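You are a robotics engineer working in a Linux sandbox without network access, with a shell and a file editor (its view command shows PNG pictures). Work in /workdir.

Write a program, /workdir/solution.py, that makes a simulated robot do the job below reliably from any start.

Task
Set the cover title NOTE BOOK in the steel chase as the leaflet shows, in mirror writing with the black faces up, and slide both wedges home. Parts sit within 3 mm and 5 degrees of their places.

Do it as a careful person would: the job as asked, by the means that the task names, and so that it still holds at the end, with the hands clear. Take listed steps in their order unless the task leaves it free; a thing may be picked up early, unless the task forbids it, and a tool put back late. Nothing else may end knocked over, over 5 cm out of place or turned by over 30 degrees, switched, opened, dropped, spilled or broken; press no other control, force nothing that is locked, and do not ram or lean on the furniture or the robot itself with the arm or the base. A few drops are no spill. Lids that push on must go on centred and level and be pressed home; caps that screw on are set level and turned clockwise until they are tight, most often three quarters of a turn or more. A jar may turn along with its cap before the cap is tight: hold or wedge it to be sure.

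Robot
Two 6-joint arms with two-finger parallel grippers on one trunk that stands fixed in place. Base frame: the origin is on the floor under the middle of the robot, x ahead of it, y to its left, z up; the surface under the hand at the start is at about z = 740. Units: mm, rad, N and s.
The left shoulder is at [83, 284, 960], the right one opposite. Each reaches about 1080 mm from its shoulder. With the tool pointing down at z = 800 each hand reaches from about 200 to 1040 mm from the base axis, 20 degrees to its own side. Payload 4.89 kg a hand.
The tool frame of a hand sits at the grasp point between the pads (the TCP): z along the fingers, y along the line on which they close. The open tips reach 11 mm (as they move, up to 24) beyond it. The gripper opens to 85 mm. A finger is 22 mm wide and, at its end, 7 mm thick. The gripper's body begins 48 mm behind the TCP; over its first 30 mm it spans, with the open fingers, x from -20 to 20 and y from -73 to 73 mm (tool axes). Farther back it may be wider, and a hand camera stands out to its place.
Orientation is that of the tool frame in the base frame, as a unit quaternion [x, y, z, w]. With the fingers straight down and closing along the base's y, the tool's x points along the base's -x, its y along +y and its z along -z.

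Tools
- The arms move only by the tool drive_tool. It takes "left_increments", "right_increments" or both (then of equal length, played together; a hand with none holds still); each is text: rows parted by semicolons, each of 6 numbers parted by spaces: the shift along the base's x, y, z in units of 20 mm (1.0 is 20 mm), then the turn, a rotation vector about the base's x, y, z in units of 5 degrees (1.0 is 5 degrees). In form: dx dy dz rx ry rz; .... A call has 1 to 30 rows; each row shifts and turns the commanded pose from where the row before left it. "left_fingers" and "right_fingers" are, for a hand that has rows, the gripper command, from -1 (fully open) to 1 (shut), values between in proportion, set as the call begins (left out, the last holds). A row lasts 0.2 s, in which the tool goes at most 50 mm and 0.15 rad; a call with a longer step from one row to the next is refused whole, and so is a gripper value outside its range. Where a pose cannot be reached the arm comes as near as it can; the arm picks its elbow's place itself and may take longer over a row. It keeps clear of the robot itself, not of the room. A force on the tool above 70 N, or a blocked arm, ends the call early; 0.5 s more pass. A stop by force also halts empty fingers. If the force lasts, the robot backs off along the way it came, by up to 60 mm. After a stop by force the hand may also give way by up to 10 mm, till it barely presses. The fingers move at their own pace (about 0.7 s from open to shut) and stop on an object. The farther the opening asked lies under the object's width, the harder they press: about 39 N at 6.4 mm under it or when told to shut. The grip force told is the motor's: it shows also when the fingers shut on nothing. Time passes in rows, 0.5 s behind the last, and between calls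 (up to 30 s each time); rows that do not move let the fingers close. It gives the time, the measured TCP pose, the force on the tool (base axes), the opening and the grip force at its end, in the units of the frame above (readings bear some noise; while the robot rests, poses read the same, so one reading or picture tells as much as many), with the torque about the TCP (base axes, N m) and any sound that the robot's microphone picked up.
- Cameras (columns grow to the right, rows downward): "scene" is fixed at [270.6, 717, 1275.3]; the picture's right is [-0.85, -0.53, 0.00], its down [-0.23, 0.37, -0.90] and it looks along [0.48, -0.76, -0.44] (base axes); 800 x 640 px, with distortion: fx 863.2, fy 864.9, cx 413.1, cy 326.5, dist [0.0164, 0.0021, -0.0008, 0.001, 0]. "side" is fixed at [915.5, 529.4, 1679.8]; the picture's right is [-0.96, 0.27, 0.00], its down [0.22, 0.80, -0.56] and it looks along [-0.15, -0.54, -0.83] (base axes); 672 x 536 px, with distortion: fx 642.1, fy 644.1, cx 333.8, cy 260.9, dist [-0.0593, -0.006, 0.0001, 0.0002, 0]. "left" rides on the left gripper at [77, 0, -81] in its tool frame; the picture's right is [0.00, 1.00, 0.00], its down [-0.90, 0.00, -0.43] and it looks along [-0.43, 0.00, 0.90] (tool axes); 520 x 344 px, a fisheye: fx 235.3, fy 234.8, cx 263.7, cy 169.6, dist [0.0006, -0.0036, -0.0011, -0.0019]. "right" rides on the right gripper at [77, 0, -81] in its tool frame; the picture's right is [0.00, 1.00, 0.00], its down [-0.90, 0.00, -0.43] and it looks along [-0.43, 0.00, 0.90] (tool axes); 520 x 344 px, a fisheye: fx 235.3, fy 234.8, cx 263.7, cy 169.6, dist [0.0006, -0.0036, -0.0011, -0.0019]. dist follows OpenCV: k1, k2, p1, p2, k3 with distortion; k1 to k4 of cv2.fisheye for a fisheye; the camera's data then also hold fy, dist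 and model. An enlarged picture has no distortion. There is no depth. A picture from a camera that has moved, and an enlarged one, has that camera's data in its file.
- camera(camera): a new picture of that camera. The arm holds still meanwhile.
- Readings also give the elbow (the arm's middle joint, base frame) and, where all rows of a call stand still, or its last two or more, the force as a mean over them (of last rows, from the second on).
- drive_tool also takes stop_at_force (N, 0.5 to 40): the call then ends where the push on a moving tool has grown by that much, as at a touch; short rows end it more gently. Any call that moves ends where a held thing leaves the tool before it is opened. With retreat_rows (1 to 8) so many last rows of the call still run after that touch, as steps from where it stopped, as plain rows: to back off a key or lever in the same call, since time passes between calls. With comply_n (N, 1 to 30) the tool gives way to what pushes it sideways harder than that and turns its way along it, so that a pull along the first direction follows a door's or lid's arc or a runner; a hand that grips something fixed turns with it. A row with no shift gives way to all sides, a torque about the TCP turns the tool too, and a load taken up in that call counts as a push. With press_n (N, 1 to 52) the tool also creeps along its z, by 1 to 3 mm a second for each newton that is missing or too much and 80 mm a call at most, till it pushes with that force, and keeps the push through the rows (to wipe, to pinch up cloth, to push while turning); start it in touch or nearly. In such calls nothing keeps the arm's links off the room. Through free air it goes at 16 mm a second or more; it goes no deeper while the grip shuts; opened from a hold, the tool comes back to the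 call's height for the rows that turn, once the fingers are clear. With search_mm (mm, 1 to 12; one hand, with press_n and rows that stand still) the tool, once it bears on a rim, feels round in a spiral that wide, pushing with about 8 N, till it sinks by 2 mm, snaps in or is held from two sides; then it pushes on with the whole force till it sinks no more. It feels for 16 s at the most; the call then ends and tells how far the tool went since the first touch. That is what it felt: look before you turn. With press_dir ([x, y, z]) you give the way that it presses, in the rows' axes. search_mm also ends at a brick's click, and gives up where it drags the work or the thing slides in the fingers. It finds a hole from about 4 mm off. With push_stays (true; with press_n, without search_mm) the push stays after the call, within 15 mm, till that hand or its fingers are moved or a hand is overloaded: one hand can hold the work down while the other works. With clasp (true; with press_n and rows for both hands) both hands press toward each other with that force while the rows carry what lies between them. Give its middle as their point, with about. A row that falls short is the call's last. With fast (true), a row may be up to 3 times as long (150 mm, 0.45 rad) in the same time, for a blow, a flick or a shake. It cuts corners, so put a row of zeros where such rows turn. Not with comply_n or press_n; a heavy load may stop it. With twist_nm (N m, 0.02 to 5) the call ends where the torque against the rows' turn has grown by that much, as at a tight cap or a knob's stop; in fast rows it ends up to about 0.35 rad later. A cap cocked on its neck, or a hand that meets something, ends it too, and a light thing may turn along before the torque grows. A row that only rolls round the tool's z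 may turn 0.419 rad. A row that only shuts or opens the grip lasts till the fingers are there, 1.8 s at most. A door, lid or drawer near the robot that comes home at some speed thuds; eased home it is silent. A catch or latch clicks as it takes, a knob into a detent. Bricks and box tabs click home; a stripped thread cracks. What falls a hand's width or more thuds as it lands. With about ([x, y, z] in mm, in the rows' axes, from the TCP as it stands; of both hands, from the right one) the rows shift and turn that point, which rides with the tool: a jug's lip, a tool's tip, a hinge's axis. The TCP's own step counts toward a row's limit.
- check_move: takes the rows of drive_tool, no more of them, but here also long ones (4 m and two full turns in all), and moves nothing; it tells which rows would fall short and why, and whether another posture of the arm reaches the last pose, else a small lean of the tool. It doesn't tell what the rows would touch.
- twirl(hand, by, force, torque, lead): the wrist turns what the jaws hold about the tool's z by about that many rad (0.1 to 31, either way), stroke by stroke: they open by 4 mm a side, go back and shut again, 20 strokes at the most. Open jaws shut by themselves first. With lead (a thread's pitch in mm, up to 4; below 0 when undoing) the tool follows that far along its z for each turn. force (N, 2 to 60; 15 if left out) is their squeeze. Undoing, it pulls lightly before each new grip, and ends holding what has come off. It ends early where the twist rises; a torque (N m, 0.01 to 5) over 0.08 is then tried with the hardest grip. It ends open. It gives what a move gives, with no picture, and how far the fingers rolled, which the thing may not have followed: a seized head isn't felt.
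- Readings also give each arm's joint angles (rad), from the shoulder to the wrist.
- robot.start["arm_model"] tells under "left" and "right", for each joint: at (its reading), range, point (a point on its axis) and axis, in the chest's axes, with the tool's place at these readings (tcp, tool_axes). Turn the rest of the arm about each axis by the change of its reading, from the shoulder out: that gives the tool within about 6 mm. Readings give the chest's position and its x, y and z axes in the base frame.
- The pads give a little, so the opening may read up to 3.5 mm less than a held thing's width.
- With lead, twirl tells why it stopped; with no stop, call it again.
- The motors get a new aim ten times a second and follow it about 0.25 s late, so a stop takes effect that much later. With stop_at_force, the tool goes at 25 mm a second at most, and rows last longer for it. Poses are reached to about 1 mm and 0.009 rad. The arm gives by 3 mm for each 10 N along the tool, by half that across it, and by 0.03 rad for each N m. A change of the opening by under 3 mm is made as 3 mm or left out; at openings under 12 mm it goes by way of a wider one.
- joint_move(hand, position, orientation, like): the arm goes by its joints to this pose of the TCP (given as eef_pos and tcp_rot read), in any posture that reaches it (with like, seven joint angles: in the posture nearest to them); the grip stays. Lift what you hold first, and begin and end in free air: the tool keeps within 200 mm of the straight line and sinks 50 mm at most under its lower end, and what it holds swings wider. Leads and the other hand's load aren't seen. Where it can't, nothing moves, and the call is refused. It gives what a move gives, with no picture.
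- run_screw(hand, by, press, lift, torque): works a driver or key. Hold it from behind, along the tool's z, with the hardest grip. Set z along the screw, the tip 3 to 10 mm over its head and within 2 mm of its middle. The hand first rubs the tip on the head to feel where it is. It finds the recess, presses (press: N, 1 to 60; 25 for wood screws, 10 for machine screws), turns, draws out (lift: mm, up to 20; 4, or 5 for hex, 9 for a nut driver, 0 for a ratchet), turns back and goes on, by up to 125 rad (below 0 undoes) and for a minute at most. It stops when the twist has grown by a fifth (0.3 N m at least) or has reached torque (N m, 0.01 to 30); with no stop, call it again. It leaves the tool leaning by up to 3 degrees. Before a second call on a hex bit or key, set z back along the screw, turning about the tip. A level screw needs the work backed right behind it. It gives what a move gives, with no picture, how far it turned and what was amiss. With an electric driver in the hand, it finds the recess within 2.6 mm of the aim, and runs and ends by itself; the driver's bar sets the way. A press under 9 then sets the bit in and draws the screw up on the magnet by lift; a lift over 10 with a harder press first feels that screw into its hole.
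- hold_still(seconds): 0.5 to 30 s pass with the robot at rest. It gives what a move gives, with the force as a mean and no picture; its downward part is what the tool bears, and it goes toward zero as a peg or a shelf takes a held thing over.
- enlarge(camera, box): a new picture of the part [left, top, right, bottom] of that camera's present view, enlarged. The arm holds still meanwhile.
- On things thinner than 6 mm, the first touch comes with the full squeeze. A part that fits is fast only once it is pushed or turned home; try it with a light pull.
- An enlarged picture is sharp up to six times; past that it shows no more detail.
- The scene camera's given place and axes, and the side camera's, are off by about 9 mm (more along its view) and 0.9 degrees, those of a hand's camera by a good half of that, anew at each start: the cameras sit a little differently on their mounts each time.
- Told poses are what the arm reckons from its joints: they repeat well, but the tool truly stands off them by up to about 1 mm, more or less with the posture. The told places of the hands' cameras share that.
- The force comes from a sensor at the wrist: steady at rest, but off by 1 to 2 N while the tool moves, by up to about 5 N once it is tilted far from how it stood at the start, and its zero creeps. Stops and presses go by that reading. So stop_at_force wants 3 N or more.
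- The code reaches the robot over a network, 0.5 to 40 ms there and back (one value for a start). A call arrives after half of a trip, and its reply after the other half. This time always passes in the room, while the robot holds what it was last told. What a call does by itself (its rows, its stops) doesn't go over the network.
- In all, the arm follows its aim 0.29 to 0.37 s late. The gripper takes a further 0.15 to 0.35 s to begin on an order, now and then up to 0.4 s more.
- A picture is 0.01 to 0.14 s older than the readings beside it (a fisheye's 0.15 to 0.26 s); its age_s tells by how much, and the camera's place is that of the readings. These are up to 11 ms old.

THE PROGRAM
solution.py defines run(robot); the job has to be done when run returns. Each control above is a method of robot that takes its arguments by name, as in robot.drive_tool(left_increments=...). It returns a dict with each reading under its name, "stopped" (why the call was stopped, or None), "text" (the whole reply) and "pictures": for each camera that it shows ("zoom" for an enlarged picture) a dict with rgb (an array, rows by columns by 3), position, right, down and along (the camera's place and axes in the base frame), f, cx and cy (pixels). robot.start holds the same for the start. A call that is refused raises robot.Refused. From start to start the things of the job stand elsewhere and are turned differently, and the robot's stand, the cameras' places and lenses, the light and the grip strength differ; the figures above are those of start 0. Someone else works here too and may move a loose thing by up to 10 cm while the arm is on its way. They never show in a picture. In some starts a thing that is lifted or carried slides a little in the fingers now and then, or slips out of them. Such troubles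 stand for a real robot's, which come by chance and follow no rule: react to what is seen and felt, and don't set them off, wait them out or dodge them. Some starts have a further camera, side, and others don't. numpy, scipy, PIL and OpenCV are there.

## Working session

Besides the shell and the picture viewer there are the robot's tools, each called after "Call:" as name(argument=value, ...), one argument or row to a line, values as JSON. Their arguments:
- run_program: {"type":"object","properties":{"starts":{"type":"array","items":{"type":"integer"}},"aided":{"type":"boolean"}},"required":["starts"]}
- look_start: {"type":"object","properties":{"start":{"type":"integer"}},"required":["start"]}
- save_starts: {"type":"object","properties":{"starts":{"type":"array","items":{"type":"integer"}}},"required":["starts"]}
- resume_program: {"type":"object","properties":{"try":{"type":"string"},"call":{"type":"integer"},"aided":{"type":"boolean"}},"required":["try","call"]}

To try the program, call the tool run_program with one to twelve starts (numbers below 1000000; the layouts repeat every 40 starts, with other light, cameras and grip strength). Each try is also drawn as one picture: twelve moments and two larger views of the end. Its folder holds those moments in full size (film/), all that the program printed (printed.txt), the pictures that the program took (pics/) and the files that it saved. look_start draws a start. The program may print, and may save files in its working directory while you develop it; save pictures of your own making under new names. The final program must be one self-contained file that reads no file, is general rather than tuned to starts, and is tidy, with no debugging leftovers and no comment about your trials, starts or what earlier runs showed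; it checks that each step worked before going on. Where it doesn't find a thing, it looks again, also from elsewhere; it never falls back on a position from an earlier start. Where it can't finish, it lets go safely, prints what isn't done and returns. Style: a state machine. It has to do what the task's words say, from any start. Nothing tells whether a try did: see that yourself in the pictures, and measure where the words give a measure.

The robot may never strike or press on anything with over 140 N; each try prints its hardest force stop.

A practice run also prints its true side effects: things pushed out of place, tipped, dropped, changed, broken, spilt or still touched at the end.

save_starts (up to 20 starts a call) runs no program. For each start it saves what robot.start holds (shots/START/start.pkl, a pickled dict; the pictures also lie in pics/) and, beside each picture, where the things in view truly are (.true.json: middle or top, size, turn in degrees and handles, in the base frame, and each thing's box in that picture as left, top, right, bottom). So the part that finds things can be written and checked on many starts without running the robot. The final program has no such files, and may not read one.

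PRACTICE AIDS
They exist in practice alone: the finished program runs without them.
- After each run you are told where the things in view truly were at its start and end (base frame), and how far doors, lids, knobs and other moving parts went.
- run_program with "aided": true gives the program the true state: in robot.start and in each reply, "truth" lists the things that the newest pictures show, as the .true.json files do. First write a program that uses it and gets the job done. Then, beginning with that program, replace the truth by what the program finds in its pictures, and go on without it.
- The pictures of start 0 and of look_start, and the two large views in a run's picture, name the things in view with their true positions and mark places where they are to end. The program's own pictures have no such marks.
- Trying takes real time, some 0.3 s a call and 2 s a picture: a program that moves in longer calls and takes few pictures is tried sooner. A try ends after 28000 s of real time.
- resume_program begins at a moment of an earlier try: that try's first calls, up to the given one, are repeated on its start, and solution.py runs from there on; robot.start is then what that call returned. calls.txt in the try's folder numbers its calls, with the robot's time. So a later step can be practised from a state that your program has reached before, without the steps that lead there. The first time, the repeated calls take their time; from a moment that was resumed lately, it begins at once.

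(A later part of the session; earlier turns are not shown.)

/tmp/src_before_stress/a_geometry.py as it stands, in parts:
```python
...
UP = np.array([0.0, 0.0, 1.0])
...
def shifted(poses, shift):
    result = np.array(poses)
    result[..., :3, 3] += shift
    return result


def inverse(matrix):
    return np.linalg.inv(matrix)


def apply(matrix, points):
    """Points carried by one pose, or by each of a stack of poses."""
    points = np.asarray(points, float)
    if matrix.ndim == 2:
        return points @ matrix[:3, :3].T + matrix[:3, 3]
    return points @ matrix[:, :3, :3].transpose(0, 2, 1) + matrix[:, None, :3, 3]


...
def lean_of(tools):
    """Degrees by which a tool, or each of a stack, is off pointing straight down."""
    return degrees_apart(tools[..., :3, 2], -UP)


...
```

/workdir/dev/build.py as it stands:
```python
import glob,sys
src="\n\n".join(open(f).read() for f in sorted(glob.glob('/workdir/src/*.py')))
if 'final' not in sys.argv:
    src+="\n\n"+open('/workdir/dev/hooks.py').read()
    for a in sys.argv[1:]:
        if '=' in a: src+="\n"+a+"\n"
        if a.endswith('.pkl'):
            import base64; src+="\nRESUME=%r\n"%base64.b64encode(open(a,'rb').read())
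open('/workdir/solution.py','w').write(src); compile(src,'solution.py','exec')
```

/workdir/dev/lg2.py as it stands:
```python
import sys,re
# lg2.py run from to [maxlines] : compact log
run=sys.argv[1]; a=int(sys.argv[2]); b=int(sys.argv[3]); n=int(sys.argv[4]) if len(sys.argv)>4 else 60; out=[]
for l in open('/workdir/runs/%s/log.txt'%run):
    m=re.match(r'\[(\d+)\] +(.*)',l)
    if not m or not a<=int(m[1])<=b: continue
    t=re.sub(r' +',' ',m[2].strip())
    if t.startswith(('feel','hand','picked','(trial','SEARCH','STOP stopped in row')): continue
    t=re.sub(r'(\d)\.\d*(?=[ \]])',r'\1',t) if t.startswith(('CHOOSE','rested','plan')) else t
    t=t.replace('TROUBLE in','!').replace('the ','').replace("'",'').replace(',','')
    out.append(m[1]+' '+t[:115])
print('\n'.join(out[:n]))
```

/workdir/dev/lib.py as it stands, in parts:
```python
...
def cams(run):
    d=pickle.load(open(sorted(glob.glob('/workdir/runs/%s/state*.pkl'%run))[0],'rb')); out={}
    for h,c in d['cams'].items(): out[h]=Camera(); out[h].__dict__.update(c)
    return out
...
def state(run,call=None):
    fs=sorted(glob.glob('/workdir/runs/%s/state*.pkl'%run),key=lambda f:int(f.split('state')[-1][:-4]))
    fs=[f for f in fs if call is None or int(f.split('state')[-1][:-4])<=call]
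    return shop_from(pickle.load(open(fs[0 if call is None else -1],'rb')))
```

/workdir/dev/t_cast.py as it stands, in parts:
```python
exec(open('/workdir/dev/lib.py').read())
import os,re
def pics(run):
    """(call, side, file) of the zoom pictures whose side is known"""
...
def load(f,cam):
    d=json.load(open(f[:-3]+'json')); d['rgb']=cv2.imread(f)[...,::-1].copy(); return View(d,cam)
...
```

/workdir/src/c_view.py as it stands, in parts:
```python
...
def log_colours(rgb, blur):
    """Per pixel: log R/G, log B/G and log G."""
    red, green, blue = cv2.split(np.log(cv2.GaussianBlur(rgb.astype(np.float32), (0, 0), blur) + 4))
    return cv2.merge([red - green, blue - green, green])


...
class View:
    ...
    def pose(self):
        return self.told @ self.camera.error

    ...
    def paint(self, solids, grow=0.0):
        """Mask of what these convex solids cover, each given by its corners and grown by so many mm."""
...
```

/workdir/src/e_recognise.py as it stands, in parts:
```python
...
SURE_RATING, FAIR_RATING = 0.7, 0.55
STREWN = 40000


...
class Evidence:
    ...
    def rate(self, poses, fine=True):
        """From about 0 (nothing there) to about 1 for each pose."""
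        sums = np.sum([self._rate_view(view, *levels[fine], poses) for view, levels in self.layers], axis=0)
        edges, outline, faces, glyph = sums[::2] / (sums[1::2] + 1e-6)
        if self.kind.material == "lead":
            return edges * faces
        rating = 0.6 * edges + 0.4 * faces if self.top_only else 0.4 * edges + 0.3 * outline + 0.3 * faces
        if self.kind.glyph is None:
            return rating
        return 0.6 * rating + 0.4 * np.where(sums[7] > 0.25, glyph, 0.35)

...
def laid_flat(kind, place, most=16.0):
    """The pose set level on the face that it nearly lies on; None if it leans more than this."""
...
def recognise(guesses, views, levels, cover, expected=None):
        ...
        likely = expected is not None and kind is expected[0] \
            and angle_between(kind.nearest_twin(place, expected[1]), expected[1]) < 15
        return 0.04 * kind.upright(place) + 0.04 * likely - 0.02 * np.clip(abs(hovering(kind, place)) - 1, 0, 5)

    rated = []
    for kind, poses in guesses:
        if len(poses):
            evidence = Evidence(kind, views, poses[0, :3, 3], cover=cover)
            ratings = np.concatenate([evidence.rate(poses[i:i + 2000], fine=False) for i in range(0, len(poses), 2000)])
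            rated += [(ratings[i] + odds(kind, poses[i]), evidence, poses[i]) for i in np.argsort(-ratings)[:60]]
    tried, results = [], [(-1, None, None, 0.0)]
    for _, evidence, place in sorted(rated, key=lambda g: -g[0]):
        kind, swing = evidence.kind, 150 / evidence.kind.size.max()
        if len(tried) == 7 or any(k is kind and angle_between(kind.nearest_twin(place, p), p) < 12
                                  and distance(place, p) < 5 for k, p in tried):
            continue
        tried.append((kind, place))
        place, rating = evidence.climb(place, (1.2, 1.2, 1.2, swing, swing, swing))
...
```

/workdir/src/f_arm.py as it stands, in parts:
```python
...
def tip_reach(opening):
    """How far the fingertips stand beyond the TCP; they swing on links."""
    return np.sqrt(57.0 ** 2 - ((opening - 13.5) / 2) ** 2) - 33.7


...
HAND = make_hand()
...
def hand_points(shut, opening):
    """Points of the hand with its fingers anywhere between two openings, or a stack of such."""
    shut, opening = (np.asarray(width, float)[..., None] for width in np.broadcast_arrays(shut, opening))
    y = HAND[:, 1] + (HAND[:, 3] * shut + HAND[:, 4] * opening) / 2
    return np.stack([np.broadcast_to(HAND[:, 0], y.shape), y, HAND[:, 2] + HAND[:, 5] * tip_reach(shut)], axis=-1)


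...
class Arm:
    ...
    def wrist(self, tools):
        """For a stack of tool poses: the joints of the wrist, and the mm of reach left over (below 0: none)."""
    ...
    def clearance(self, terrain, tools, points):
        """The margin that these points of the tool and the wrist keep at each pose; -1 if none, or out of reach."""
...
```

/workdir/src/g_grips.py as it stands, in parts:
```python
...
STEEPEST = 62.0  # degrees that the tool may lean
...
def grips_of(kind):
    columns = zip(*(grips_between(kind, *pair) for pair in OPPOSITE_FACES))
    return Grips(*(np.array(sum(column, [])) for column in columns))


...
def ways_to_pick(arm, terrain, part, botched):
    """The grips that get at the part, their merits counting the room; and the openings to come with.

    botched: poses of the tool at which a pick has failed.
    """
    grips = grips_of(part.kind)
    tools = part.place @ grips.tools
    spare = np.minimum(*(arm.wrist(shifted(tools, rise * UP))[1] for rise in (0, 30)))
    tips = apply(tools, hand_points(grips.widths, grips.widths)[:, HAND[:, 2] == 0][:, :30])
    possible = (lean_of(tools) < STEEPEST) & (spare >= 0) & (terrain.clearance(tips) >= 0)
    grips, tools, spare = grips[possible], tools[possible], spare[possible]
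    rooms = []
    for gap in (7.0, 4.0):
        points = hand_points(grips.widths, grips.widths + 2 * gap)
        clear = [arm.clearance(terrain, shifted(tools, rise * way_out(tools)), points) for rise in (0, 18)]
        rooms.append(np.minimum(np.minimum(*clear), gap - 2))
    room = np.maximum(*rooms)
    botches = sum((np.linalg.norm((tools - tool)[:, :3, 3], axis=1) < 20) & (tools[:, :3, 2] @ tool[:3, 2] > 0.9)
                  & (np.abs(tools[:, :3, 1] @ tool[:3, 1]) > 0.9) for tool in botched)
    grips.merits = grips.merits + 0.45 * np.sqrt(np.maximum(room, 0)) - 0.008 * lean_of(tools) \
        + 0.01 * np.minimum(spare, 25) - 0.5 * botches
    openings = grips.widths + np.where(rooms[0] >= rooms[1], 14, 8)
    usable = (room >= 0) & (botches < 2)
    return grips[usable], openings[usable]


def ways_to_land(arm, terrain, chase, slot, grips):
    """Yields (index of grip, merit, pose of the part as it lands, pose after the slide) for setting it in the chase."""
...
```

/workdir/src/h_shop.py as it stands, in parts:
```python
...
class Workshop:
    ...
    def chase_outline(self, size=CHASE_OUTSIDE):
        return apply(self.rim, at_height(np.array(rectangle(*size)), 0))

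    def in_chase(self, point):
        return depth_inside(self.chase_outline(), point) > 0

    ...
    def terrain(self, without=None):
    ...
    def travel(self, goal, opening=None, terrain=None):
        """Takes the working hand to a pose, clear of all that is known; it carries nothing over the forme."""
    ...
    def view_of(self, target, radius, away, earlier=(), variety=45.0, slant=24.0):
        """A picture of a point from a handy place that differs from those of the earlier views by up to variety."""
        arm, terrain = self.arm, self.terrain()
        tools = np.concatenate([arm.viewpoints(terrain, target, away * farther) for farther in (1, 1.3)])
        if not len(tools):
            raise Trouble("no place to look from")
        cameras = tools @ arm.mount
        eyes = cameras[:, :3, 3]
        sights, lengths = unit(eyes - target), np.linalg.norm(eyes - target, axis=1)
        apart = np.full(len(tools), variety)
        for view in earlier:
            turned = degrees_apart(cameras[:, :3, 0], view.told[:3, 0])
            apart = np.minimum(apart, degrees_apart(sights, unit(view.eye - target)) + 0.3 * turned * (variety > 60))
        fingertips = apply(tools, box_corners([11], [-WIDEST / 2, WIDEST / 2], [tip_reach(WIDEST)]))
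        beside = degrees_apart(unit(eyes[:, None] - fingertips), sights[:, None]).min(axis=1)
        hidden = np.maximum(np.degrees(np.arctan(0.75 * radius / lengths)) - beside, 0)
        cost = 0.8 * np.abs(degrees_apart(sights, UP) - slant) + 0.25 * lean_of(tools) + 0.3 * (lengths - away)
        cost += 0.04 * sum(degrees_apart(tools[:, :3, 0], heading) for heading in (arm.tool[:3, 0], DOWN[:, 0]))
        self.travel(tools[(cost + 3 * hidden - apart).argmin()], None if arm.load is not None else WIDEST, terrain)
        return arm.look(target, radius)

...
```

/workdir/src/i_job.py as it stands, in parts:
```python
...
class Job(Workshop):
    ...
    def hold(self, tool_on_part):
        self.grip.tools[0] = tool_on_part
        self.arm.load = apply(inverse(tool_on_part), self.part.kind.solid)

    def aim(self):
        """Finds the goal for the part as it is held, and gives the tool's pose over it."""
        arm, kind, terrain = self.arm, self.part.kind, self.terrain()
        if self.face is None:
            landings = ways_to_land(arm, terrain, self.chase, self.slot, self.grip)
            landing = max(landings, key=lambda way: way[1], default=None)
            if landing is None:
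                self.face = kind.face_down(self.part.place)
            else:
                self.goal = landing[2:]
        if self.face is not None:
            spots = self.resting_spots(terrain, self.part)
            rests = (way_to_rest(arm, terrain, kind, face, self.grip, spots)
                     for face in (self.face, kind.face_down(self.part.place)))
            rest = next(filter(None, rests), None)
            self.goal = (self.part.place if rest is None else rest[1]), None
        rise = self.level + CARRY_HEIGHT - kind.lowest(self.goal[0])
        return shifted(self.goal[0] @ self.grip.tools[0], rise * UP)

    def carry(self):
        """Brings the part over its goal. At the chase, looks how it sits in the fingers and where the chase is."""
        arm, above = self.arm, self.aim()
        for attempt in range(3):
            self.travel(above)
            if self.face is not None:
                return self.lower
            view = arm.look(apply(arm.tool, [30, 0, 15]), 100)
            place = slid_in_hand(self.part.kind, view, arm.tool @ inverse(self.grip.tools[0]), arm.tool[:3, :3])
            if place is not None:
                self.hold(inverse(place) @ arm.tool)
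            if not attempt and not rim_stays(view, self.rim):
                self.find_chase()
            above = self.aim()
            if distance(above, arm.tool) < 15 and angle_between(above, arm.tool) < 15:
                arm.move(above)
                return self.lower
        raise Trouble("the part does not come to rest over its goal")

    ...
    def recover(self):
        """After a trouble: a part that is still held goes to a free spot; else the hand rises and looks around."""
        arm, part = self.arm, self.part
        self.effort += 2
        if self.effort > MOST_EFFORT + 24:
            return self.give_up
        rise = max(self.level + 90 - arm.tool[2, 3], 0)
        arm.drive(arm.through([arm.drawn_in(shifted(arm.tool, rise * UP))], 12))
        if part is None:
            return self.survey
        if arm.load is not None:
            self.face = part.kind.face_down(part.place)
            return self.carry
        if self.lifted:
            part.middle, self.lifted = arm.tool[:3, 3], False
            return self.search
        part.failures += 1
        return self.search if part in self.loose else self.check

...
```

```bash
cd /workdir; export OMP_NUM_THREADS=1 OPENBLAS_NUM_THREADS=1; cat > /tmp/ed.py <<'E'
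import sys; sys.path.insert(0,'/workdir/dev'); from sub import sub
sub('src/e_recognise.py','''        """From about 0 (nothing there) to about 1 for each pose."""
''','''        """From about 0 (nothing there) to about 1 for each pose."""
        if len(poses) > BATCH:
            return np.concatenate([self.rate(poses[i:i + BATCH], fine) for i in range(0, len(poses), BATCH)])
''')
sub('src/e_recognise.py','''            ratings = np.concatenate([evidence.rate(poses[i:i + 2000], fine=False) for i in range(0, len(poses), 2000)])
''','''            ratings = evidence.rate(poses, fine=False)
''')
sub('src/e_recognise.py','STREWN = 40000\n','STREWN, BATCH = 40000, 300  # poses that a search begins with, and that are rated at a time\n')
sub('src/g_grips.py','''    grips = grips_of(part.kind)
    tools = part.place @ grips.tools
    spare = np.minimum(*(arm.wrist(shifted(tools, rise * UP))[1] for rise in (0, 30)))
    tips = apply(tools, hand_points(grips.widths, grips.widths)[:, HAND[:, 2] == 0][:, :30])
    possible = (lean_of(tools) < STEEPEST) & (spare >= 0) & (terrain.clearance(tips) >= 0)
''','''    grips = grips_of(part.kind)
    grips = grips[lean_of(part.place @ grips.tools) < STEEPEST]
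    tools = part.place @ grips.tools
    spare = np.minimum(*(arm.wrist(shifted(tools, rise * UP))[1] for rise in (0, 30)))
    tips = apply(tools, hand_points(grips.widths, grips.widths)[:, HAND[:, 2] == 0][:, :30])
    possible = (spare >= 0) & (terrain.clearance(tips) >= 0)
''')
sub('src/h_shop.py','''        self.travel(tools[(cost + 3 * hidden - apart).argmin()], None''','''        if arm.load is not None:
            cost += [100 * self.in_chase(position) for position in tools[:, :3, 3]]
        self.travel(tools[(cost + 3 * hidden - apart).argmin()], None''')
E
python3 /tmp/ed.py; sed -i "s/^M('grips all'.*/[len(grips_of(k)) for k in KINDS.values()]/" dev/t_mem.py; python3 dev/t_mem.py | awk '$0~/rss/ && ($(NF-4)>60 || /max/ || /make_out/)'; python3 dev/lg2.py 020_start1404 420 500 24 | cut -c1-125
cat > /tmp/t1.py <<'E'
__name__='x'
exec(open('/workdir/dev/t_cast.py').read())
for run in ('020_start1140','020_start1264','020_start1321','020_start1404'):
    w=state(run); C=cams(run); P=pics(run); vs=[load(f,C['left']) for c,s,f in P[:2]]
    ms=[v.paint([w.site.board])&~v.paint([np.concatenate([w.chase_outline(),w.chase_outline()-19*UP]),w.site.leaflet],8) for v in vs]
    geo=np.median(np.concatenate([log_colours(v.rgb,1.5)[m] for v,m in zip(vs,ms)]),axis=0); print(run,np.mean(ms).round(3),(C['left'].board_colour-geo).round(3))
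E
python3 /tmp/t1.py
```

```text
420 at short stick r0.96 [ 1.1 12. ] 0.0deg | T stick d[0.3 0.6 0.9] yaw+1.0 tilt 0
424 push short stick v 1
426 at spacer r0.86 [-0.3 1.7] 0.0deg | T spacer d[-0.9 -0.3 1.4] yaw-0.0 tilt 0
426 at short stick r0.95 [0.8 0.5] 0.0deg | T stick d[-0.3 0.4 0.9] yaw+1.0 tilt 0
426 CHOOSE 14 long stick [ 660 -460 761] e 1
430 rec 2 r long stick r0.77 [ 660.8 -461. 761.9] yaw -90 face 1 tilt 0 low 752.9 | T stick d[-0.2 -1. 0.9] yaw-0.0 til
430 plan right face None merit 2 w 23 open 37 lean 0 tip [50 9 -3]
436 SLID [ 0.5 -0.2 4.1] [-0. 8.1 0.5] | T stick d[ 0.7 -1.4 -3.6] yaw-0.0 tilt 0
440 rested [ 660 -460 761]
440 CHOOSE 14 long stick [ 660 -460 761] e 2
444 rec 2 r long stick r0.88 [ 660.2 -459.5 761.9] yaw -90 face 1 tilt 0 low 752.9 | T stick d[ 0.2 -1.5 0.9] yaw-0.0 t
444 plan right face None merit 2 w 23 open 37 lean 0 tip [50 9 -3]
450 SLID [ 4.4 -0.2 -0.2] [-0. 10.7 0.7] | T stick d[ 0.5 -5.1 1.6] yaw-0.8 tilt 0
454 rested [ 660 -458 761]
454 CHOOSE 14 long stick [ 660 -458 761] e 3
458 rec 2 r long stick r0.74 [ 659.1 -452.7 761.9] yaw -89 face 1 tilt 0 low 752.9 | T stick d[ 0.1 -0.7 0.9] yaw-0.4 t
458 plan right face None merit 2 w 23 open 37 lean 0 tip [50 9 -3]
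464 SLID [ 1.7 -0.4 3.9] [-0. 8.4 0.3] | T stick d[ 0.4 -2.4 -2.6] yaw-0.6 tilt 0
468 rested [ 659 -452 761]
468 CHOOSE 14 long stick [ 659 -452 761] e 4
472 rec 2 r long stick r0.89 [ 658.4 -450.2 761.9] yaw -89 face 1 tilt 0 low 752.9 | T stick d[ 0.4 -0.2 0.9] yaw-0.5 t
472 plan right face None merit 2 w 23 open 37 lean 0 tip [50 9 -3]
478 SLID [0. 0.2 5.3] [ 0. 6.9 -0.2] | T stick d[-0. -0.3 -4.9] yaw-0.4 tilt 0
489 push long stick v 1
020_start1140 0.164 [-0.001  0.001  0.014]
020_start1264 0.156 [-0.001  0.002  0.016]
020_start1321 0.222 [-0.     0.001  0.017]
020_start1404 0.208 [-0.     0.001  0.01 ]awk: cmd. line:1: (FILENAME=- FNR=1) fatal: attempt to access field -1
```

```bash
cd /workdir; export OMP_NUM_THREADS=1 OPENBLAS_NUM_THREADS=1; cat > /tmp/ed.py <<'E'
import sys; sys.path.insert(0,'/workdir/dev'); from sub import sub
sub('src/i_job.py','''    def aim(self):
''','''    def best_landing(self):
        landings = ways_to_land(self.arm, self.terrain(), self.chase, self.slot, self.grip)
        return max(landings, key=lambda way: way[1], default=None)

    def allow_for_slide(self, place):
        """The held part is now here. If it cannot be landed so, its sag is left for the floor to take out."""
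        arm = self.arm
        self.hold(inverse(place) @ arm.tool)
        level = laid_flat(self.part.kind, place, 20)
        if level is not None and self.best_landing() is None:
            pads = apply(arm.tool, [0, 0, tip_reach(arm.opening) - 6])
            self.hold(inverse(shifted(level, pads - apply(level @ inverse(place), pads))) @ arm.tool)

    def aim(self):
''')
sub('src/i_job.py','''            landings = ways_to_land(arm, terrain, self.chase, self.slot, self.grip)
            landing = max(landings, key=lambda way: way[1], default=None)
            if landing is None:
''','''            landing = self.best_landing()
            if landing is None:
''')
sub('src/i_job.py','''                self.hold(inverse(place) @ arm.tool)
            if not attempt''','''                self.allow_for_slide(place)
            if not attempt''')
E
python3 /tmp/ed.py; python3 dev/t_mem.py | grep -E "make_out|trial|pick|max"; python3 dev/build.py VERBOSE=2 KEEP=True runs/020_start1404/state426.pkl
```

```text
make_out               kept   34 peak  328 MB  4.4s rss 394
trial                  kept    1 peak  103 MB  13.0s rss 395
ways_to_pick           kept    0 peak   69 MB  0.2s rss 413
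pick long stick        kept    0 peak   65 MB  0.2s rss 421
pick rule              kept    0 peak   79 MB  0.3s rss 423
pick bar               kept    0 peak   66 MB  0.2s rss 423
max rss 516
```

Call:
resume_program(
  try="020_start1404",
  call=426,
  aided=true,
)

```text
start 1404: the program ran to its end; ended at 1093 s after 78 calls; force stops 0; side effects: none; picture: runs/021_start1404/film.png
truly, at the start (base frame, mm): steel chase middle [631.0, -220.0, 761.0], turned -90.0 degrees; long beech bar middle [826.0, -492.0, 761.0], turned -17.0 degrees; short beech block middle [484.0, -223.0, 755.0], turned -49.0 degrees; lead spacer middle [514.0, -42.0, 761.0], turned 116.0 degrees; brass letter e middle [823.0, 24.0, 764.0], turned 29.0 degrees; brass letter t middle [648.0, -34.0, 764.0], turned 51.0 degrees; brass letter o middle [722.0, 176.0, 764.0], turned 70.0 degrees; brass letter n middle [594.0, 171.0, 764.0], turned 0.0 degrees; lead spacer middle [694.0, 6.0, 761.0], turned -67.0 degrees; brass letter k middle [750.0, -200.0, 764.0], turned -179.0 degrees; brass letter o middle [643.0, 173.0, 764.0], turned -136.0 degrees; brass letter o middle [485.0, -155.0, 751.0], turned -6.0 degrees; brass letter b middle [747.0, 88.0, 764.0], turned 3.0 degrees; brass line rule middle [721.0, -460.0, 764.0], turned -90.0 degrees; short tapered stick middle [474.0, -440.0, 749.0], turned -132.0 degrees; long tapered stick middle [661.0, -460.0, 761.0], turned -90.0 degrees
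truly, at the end (base frame, mm): steel chase middle [631.0, -220.0, 761.0], turned -90.0 degrees; long beech bar middle [686.0, -201.0, 768.0], turned -90.0 degrees; short beech block middle [647.0, -150.0, 768.0], turned 90.0 degrees; lead spacer middle [664.0, -173.0, 768.0], turned 90.0 degrees; brass letter e middle [664.0, -191.0, 771.0], turned -90.0 degrees; brass letter t middle [664.0, -210.0, 771.0], turned -90.0 degrees; brass letter o middle [630.0, -238.0, 771.0], turned 90.0 degrees; brass letter n middle [664.0, -255.0, 771.0], turned 90.0 degrees; lead spacer middle [630.0, -173.0, 768.0], turned -90.0 degrees; brass letter k middle [630.0, -194.0, 771.0], turned -90.0 degrees; brass letter o middle [630.0, -216.0, 771.0], turned -90.0 degrees; brass letter o middle [664.0, -231.0, 771.0], turned 90.0 degrees; brass letter b middle [630.0, -259.0, 771.0], turned -90.0 degrees; brass line rule middle [647.0, -215.0, 771.0], turned 90.0 degrees; short tapered stick middle [657.0, -279.0, 768.0], turned -90.0 degrees; long tapered stick middle [597.0, -201.0, 768.0], turned -90.0 degrees
The forme is set and locked.
```

```bash
cd /workdir; ls; wc -l src/*.py; cat dev/build.py; cat dev/t_mem.py; free -m
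```

```text
data
dev
pics
runs
shots
solution.py
src
start0
   124 src/a_geometry.py
   190 src/b_parts.py
   128 src/c_view.py
   219 src/d_site.py
   281 src/e_recognise.py
   254 src/f_arm.py
   208 src/g_grips.py
   319 src/h_shop.py
   370 src/i_job.py
  2093 total
import glob,sys
src="\n\n".join(open(f).read() for f in sorted(glob.glob('/workdir/src/*.py')))
if 'final' not in sys.argv:
    src+="\n\n"+open('/workdir/dev/hooks.py').read()
    for a in sys.argv[1:]:
        if '=' in a: src+="\n"+a+"\n"
        if a.endswith('.pkl'):
            import base64; src+="\nRESUME=%r\n"%base64.b64encode(open(a,'rb').read())
open('/workdir/solution.py','w').write(src); compile(src,'solution.py','exec')
exec(open('/workdir/dev/lib.py').read())
import tracemalloc,time,resource
print('base rss',rss())
def M(name,f):
    tracemalloc.start(); t=time.time(); r=f(); cur,peak=tracemalloc.get_traced_memory(); tracemalloc.stop()
    print('%-22s kept %4d peak %4d MB  %.1fs rss %d'%(name,cur>>20,peak>>20,time.time()-t,rss())); return r
run='020_start1223'; w=state(run,176); cam=cams(run)['left']
part=min(w.loose,key=lambda p:np.linalg.norm(p.middle[:2]-[908,202])); S=[]; middle=part.middle
for c in (178,180,182,184):
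    v=zoom_view(run,c,cam); found=M('unexplained',lambda:w.unexplained(v,'brass',middle[2],without=part))
    S.append((v,max(found,key=lambda b:depth_inside(b[0],v.project(middle)))[0])); middle=crossing(S,middle[2])
k,P,r=M('make_out',lambda:w.make_out(part,S,middle)); print(k.name,r); part.lies(k,P)
views=[v for v,_ in S]
M('trial',lambda:guesses_by_trial('brass',views[-3:],part.outline,w.level+np.array([-12,0]),[]))
M('take_stock',lambda:w.take_stock(views[-2:]))
T=M('terrain',lambda:w.terrain(without=part))
[len(grips_of(k)) for k in KINDS.values()]
picks=M('ways_to_pick',lambda:ways_to_pick(w.arms['left'],T,part,[]))
spots=M('spots',lambda:w.resting_spots(T,part))
M('way_to_rest',lambda:way_to_rest(w.arms['left'],T,k,1,picks[0],spots))
M('drag',lambda:way_to_drag(w.arms['left'],T,part))
M('viewpoints',lambda:w.arms['left'].viewpoints(T,middle,170))
M('push',lambda:way_to_push(w.arms['right'],T,w.chase,w.slots[3],TO_HEAD))
for name,xy in (('long stick',(710,-310)),('rule',(767,-294)),('bar',(767,-394))):
    q=min(w.loose,key=lambda p:np.linalg.norm(p.middle[:2]-xy)); q.lies(KINDS[name],flat(*xy,762,-90)); T=w.terrain(without=q)
    picks=M('pick '+name,lambda:ways_to_pick(w.arms['right'],T,q,[]))
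    M('land',lambda:list(ways_to_land(w.arms['right'],T,w.chase,[s for s in w.slots if s.kind.name==name][0],picks[0])))
ov=[zoom_view(run,c,cam) for c in (4,6,9,11,13,15,17,19)]
M('overview',lambda:Overview(ov,753)); M('stock8',lambda:w.take_stock(ov))
print('max rss',resource.getrusage(resource.RUSAGE_SELF).ru_maxrss>>10)
               total        used        free      shared  buff/cache   available
Mem:            3984         372        3574          13         287        3612
Swap:              0           0           0
```

```bash
cd /workdir; python3 dev/lg2.py 021_start1404 0 100 60
```

```text
0 CHOOSE 14 long stick [ 660 -460 761] e 1
4 rec 2 r long stick r0.77 [ 660.7 -461.1 761.9] yaw -90 face 1 tilt 0 low 752.9 | T stick d[-0.3 -1.1 0.9] yaw-0.1 t
4 plan right face None merit 2 w 23 open 37 lean 0 tip [50 9 -3]
21 push long stick v 1
23 at long stick r0.98 [1.1 1.2] 0.0deg | T stick d[-0.4 0.4 0.9] yaw-0.0 tilt 0
23 CHOOSE 15 wedge [ 752 -131 764] e 1
27 rec 2 r wedge r0.90 [ 751.2 -131.2 762.9] yaw 19 face 0 tilt 180 low 752.9
27 plan right face None merit 2 w 30 open 44 lean 0 tip [0 1 6 ]
41 push wedge u 0
43 at wedge r1.00 [46.7 -5. ] -6.3deg
48 push wedge u 0
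50 at wedge r1.00 [-1. -0.] 0.0deg
50 CHOOSE 16 wedge [ 795 -223 764] e 1
54 rec 2 r wedge r0.85 [ 794.5 -222.6 762.9] yaw -24 face 1 tilt 0 low 752.9
54 plan right face None merit 1 w 30 open 44 lean 0 tip [0 5 6 ]
69 push wedge v 0
71 at bar r0.94 [-0.3 0. ] 0.0deg | T bar d[ 0.3 -0.3 0.9] yaw-0.0 tilt 0
71 at block r0.94 [-0.3 0.5] 0.0deg | T block d[-0.1 0.2 0.9] yaw-0.0 tilt 0
71 at spacer r0.89 [-0.3 -0.1] 0.0deg | T spacer d[-0. -0.3 1.4] yaw-0.0 tilt 0
71 at E r0.94 [0.3 0.4] 0.0deg | T e d[-0.5 -0.3 0.9] yaw-0.0 tilt 0
71 at T r0.95 [-0.3 0.5] 0.0deg | T t d[-0.6 0.2 0.9] yaw-0.0 tilt 0
71 at O r0.96 [0.1 0.5] 0.0deg | T o d[-0.6 -0.1 0.9] yaw-0.0 tilt 0
71 at N r0.93 [0.3 0.5] 0.0deg | T n d[-0.7 -0.2 0.9] yaw-0.0 tilt 0
71 at rule r0.96 [-0.5 0.5] 0.0deg | T rule d[-0.1 -0.1 0.9] yaw-0.0 tilt 0
71 at spacer r0.90 [-0.3 1.1] 0.0deg | T spacer d[-0.2 -0.3 1.4] yaw-0.0 tilt 0
71 at K r0.97 [0. 0.6] 0.0deg | T k d[ 0.3 -0. 0.9] yaw-0.0 tilt 0
71 at O r0.97 [-0.2 0.4] 0.0deg | T o d[ 0.4 -0.5 0.9] yaw-0.0 tilt 0
71 at O r0.97 [-0.1 0.5] 0.0deg | T o d[ 0.4 -0.5 0.9] yaw-0.0 tilt 0
71 at B r0.93 [0.2 0.5] 0.0deg | T b d[ 0.3 -0. 0.9] yaw-0.0 tilt 0
71 at short stick r0.94 [1. 0.3] 0.0deg | T stick d[0. 0.2 0.9] yaw+1.0 tilt 0
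71 at long stick r0.96 [-0.1 1.1] 0.0deg | T stick d[-0.2 0. 0.9] yaw-0.0 tilt 0
71 at wedge r1.00 [-1. -0.2] 0.0deg
71 at wedge r1.00 [-4.3 39. ] 0.0deg
75 push wedge v 0
77 at bar r0.95 [-0.2 -0.7] 0.0deg | T bar d[ 0.5 -0. 0.9] yaw+0.0 tilt 0
77 at block r0.94 [-0.4 0.3] 0.0deg | T block d[-0.5 0.7 0.9] yaw+0.0 tilt 0
77 at spacer r0.89 [-0.3 -0.3] 0.0deg | T spacer d[-0.4 0.1 1.4] yaw+0.0 tilt 0
77 at E r0.94 [0.2 0.2] 0.0deg | T e d[-0.9 0.1 0.9] yaw+0.0 tilt 0
77 at T r0.95 [-0.2 0.3] 0.0deg | T t d[-1. 0.5 0.9] yaw+0.0 tilt 0
77 at O r0.95 [0.1 0.3] 0.0deg | T o d[-1. 0.3 0.9] yaw+0.0 tilt 0
77 at N r0.92 [0.2 0.4] 0.0deg | T n d[-1.1 0.3 0.9] yaw+0.0 tilt 0
77 at rule r0.96 [-0.3 0.3] 0.0deg | T rule d[-0.5 0.1 0.9] yaw+0.0 tilt 0
77 at spacer r0.90 [-0.3 1. ] 0.0deg | T spacer d[-0.7 0.1 1.4] yaw+0.0 tilt 0
77 at K r0.97 [-0.1 0.4] 0.0deg | T k d[-0.1 0.5 0.9] yaw+0.0 tilt 0
77 at O r0.97 [-0.2 0.4] 0.0deg | T o d[-0.1 -0.2 0.9] yaw+0.0 tilt 0
77 at O r0.97 [-0. 0.4] 0.0deg | T o d[-0.1 -0.2 0.9] yaw+0.0 tilt 0
77 at B r0.92 [0.1 0.4] 0.0deg | T b d[-0.1 0.4 0.9] yaw+0.0 tilt 0
77 at short stick r0.94 [0.1 0.1] 0.0deg | T stick d[-0.3 0.5 0.9] yaw+0.0 tilt 0
77 at long stick r0.96 [-0.1 1.1] 0.0deg | T stick d[-0.8 0.4 0.9] yaw+0.0 tilt 0
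77 at wedge r1.00 [-0.9 -0.2] 0.0deg
77 at wedge r1.00 [-0.4 -0.9] 0.0deg
78 END calls 78 pics 14 sim 1092.6 real 196 cpu 14 troubles 0
```

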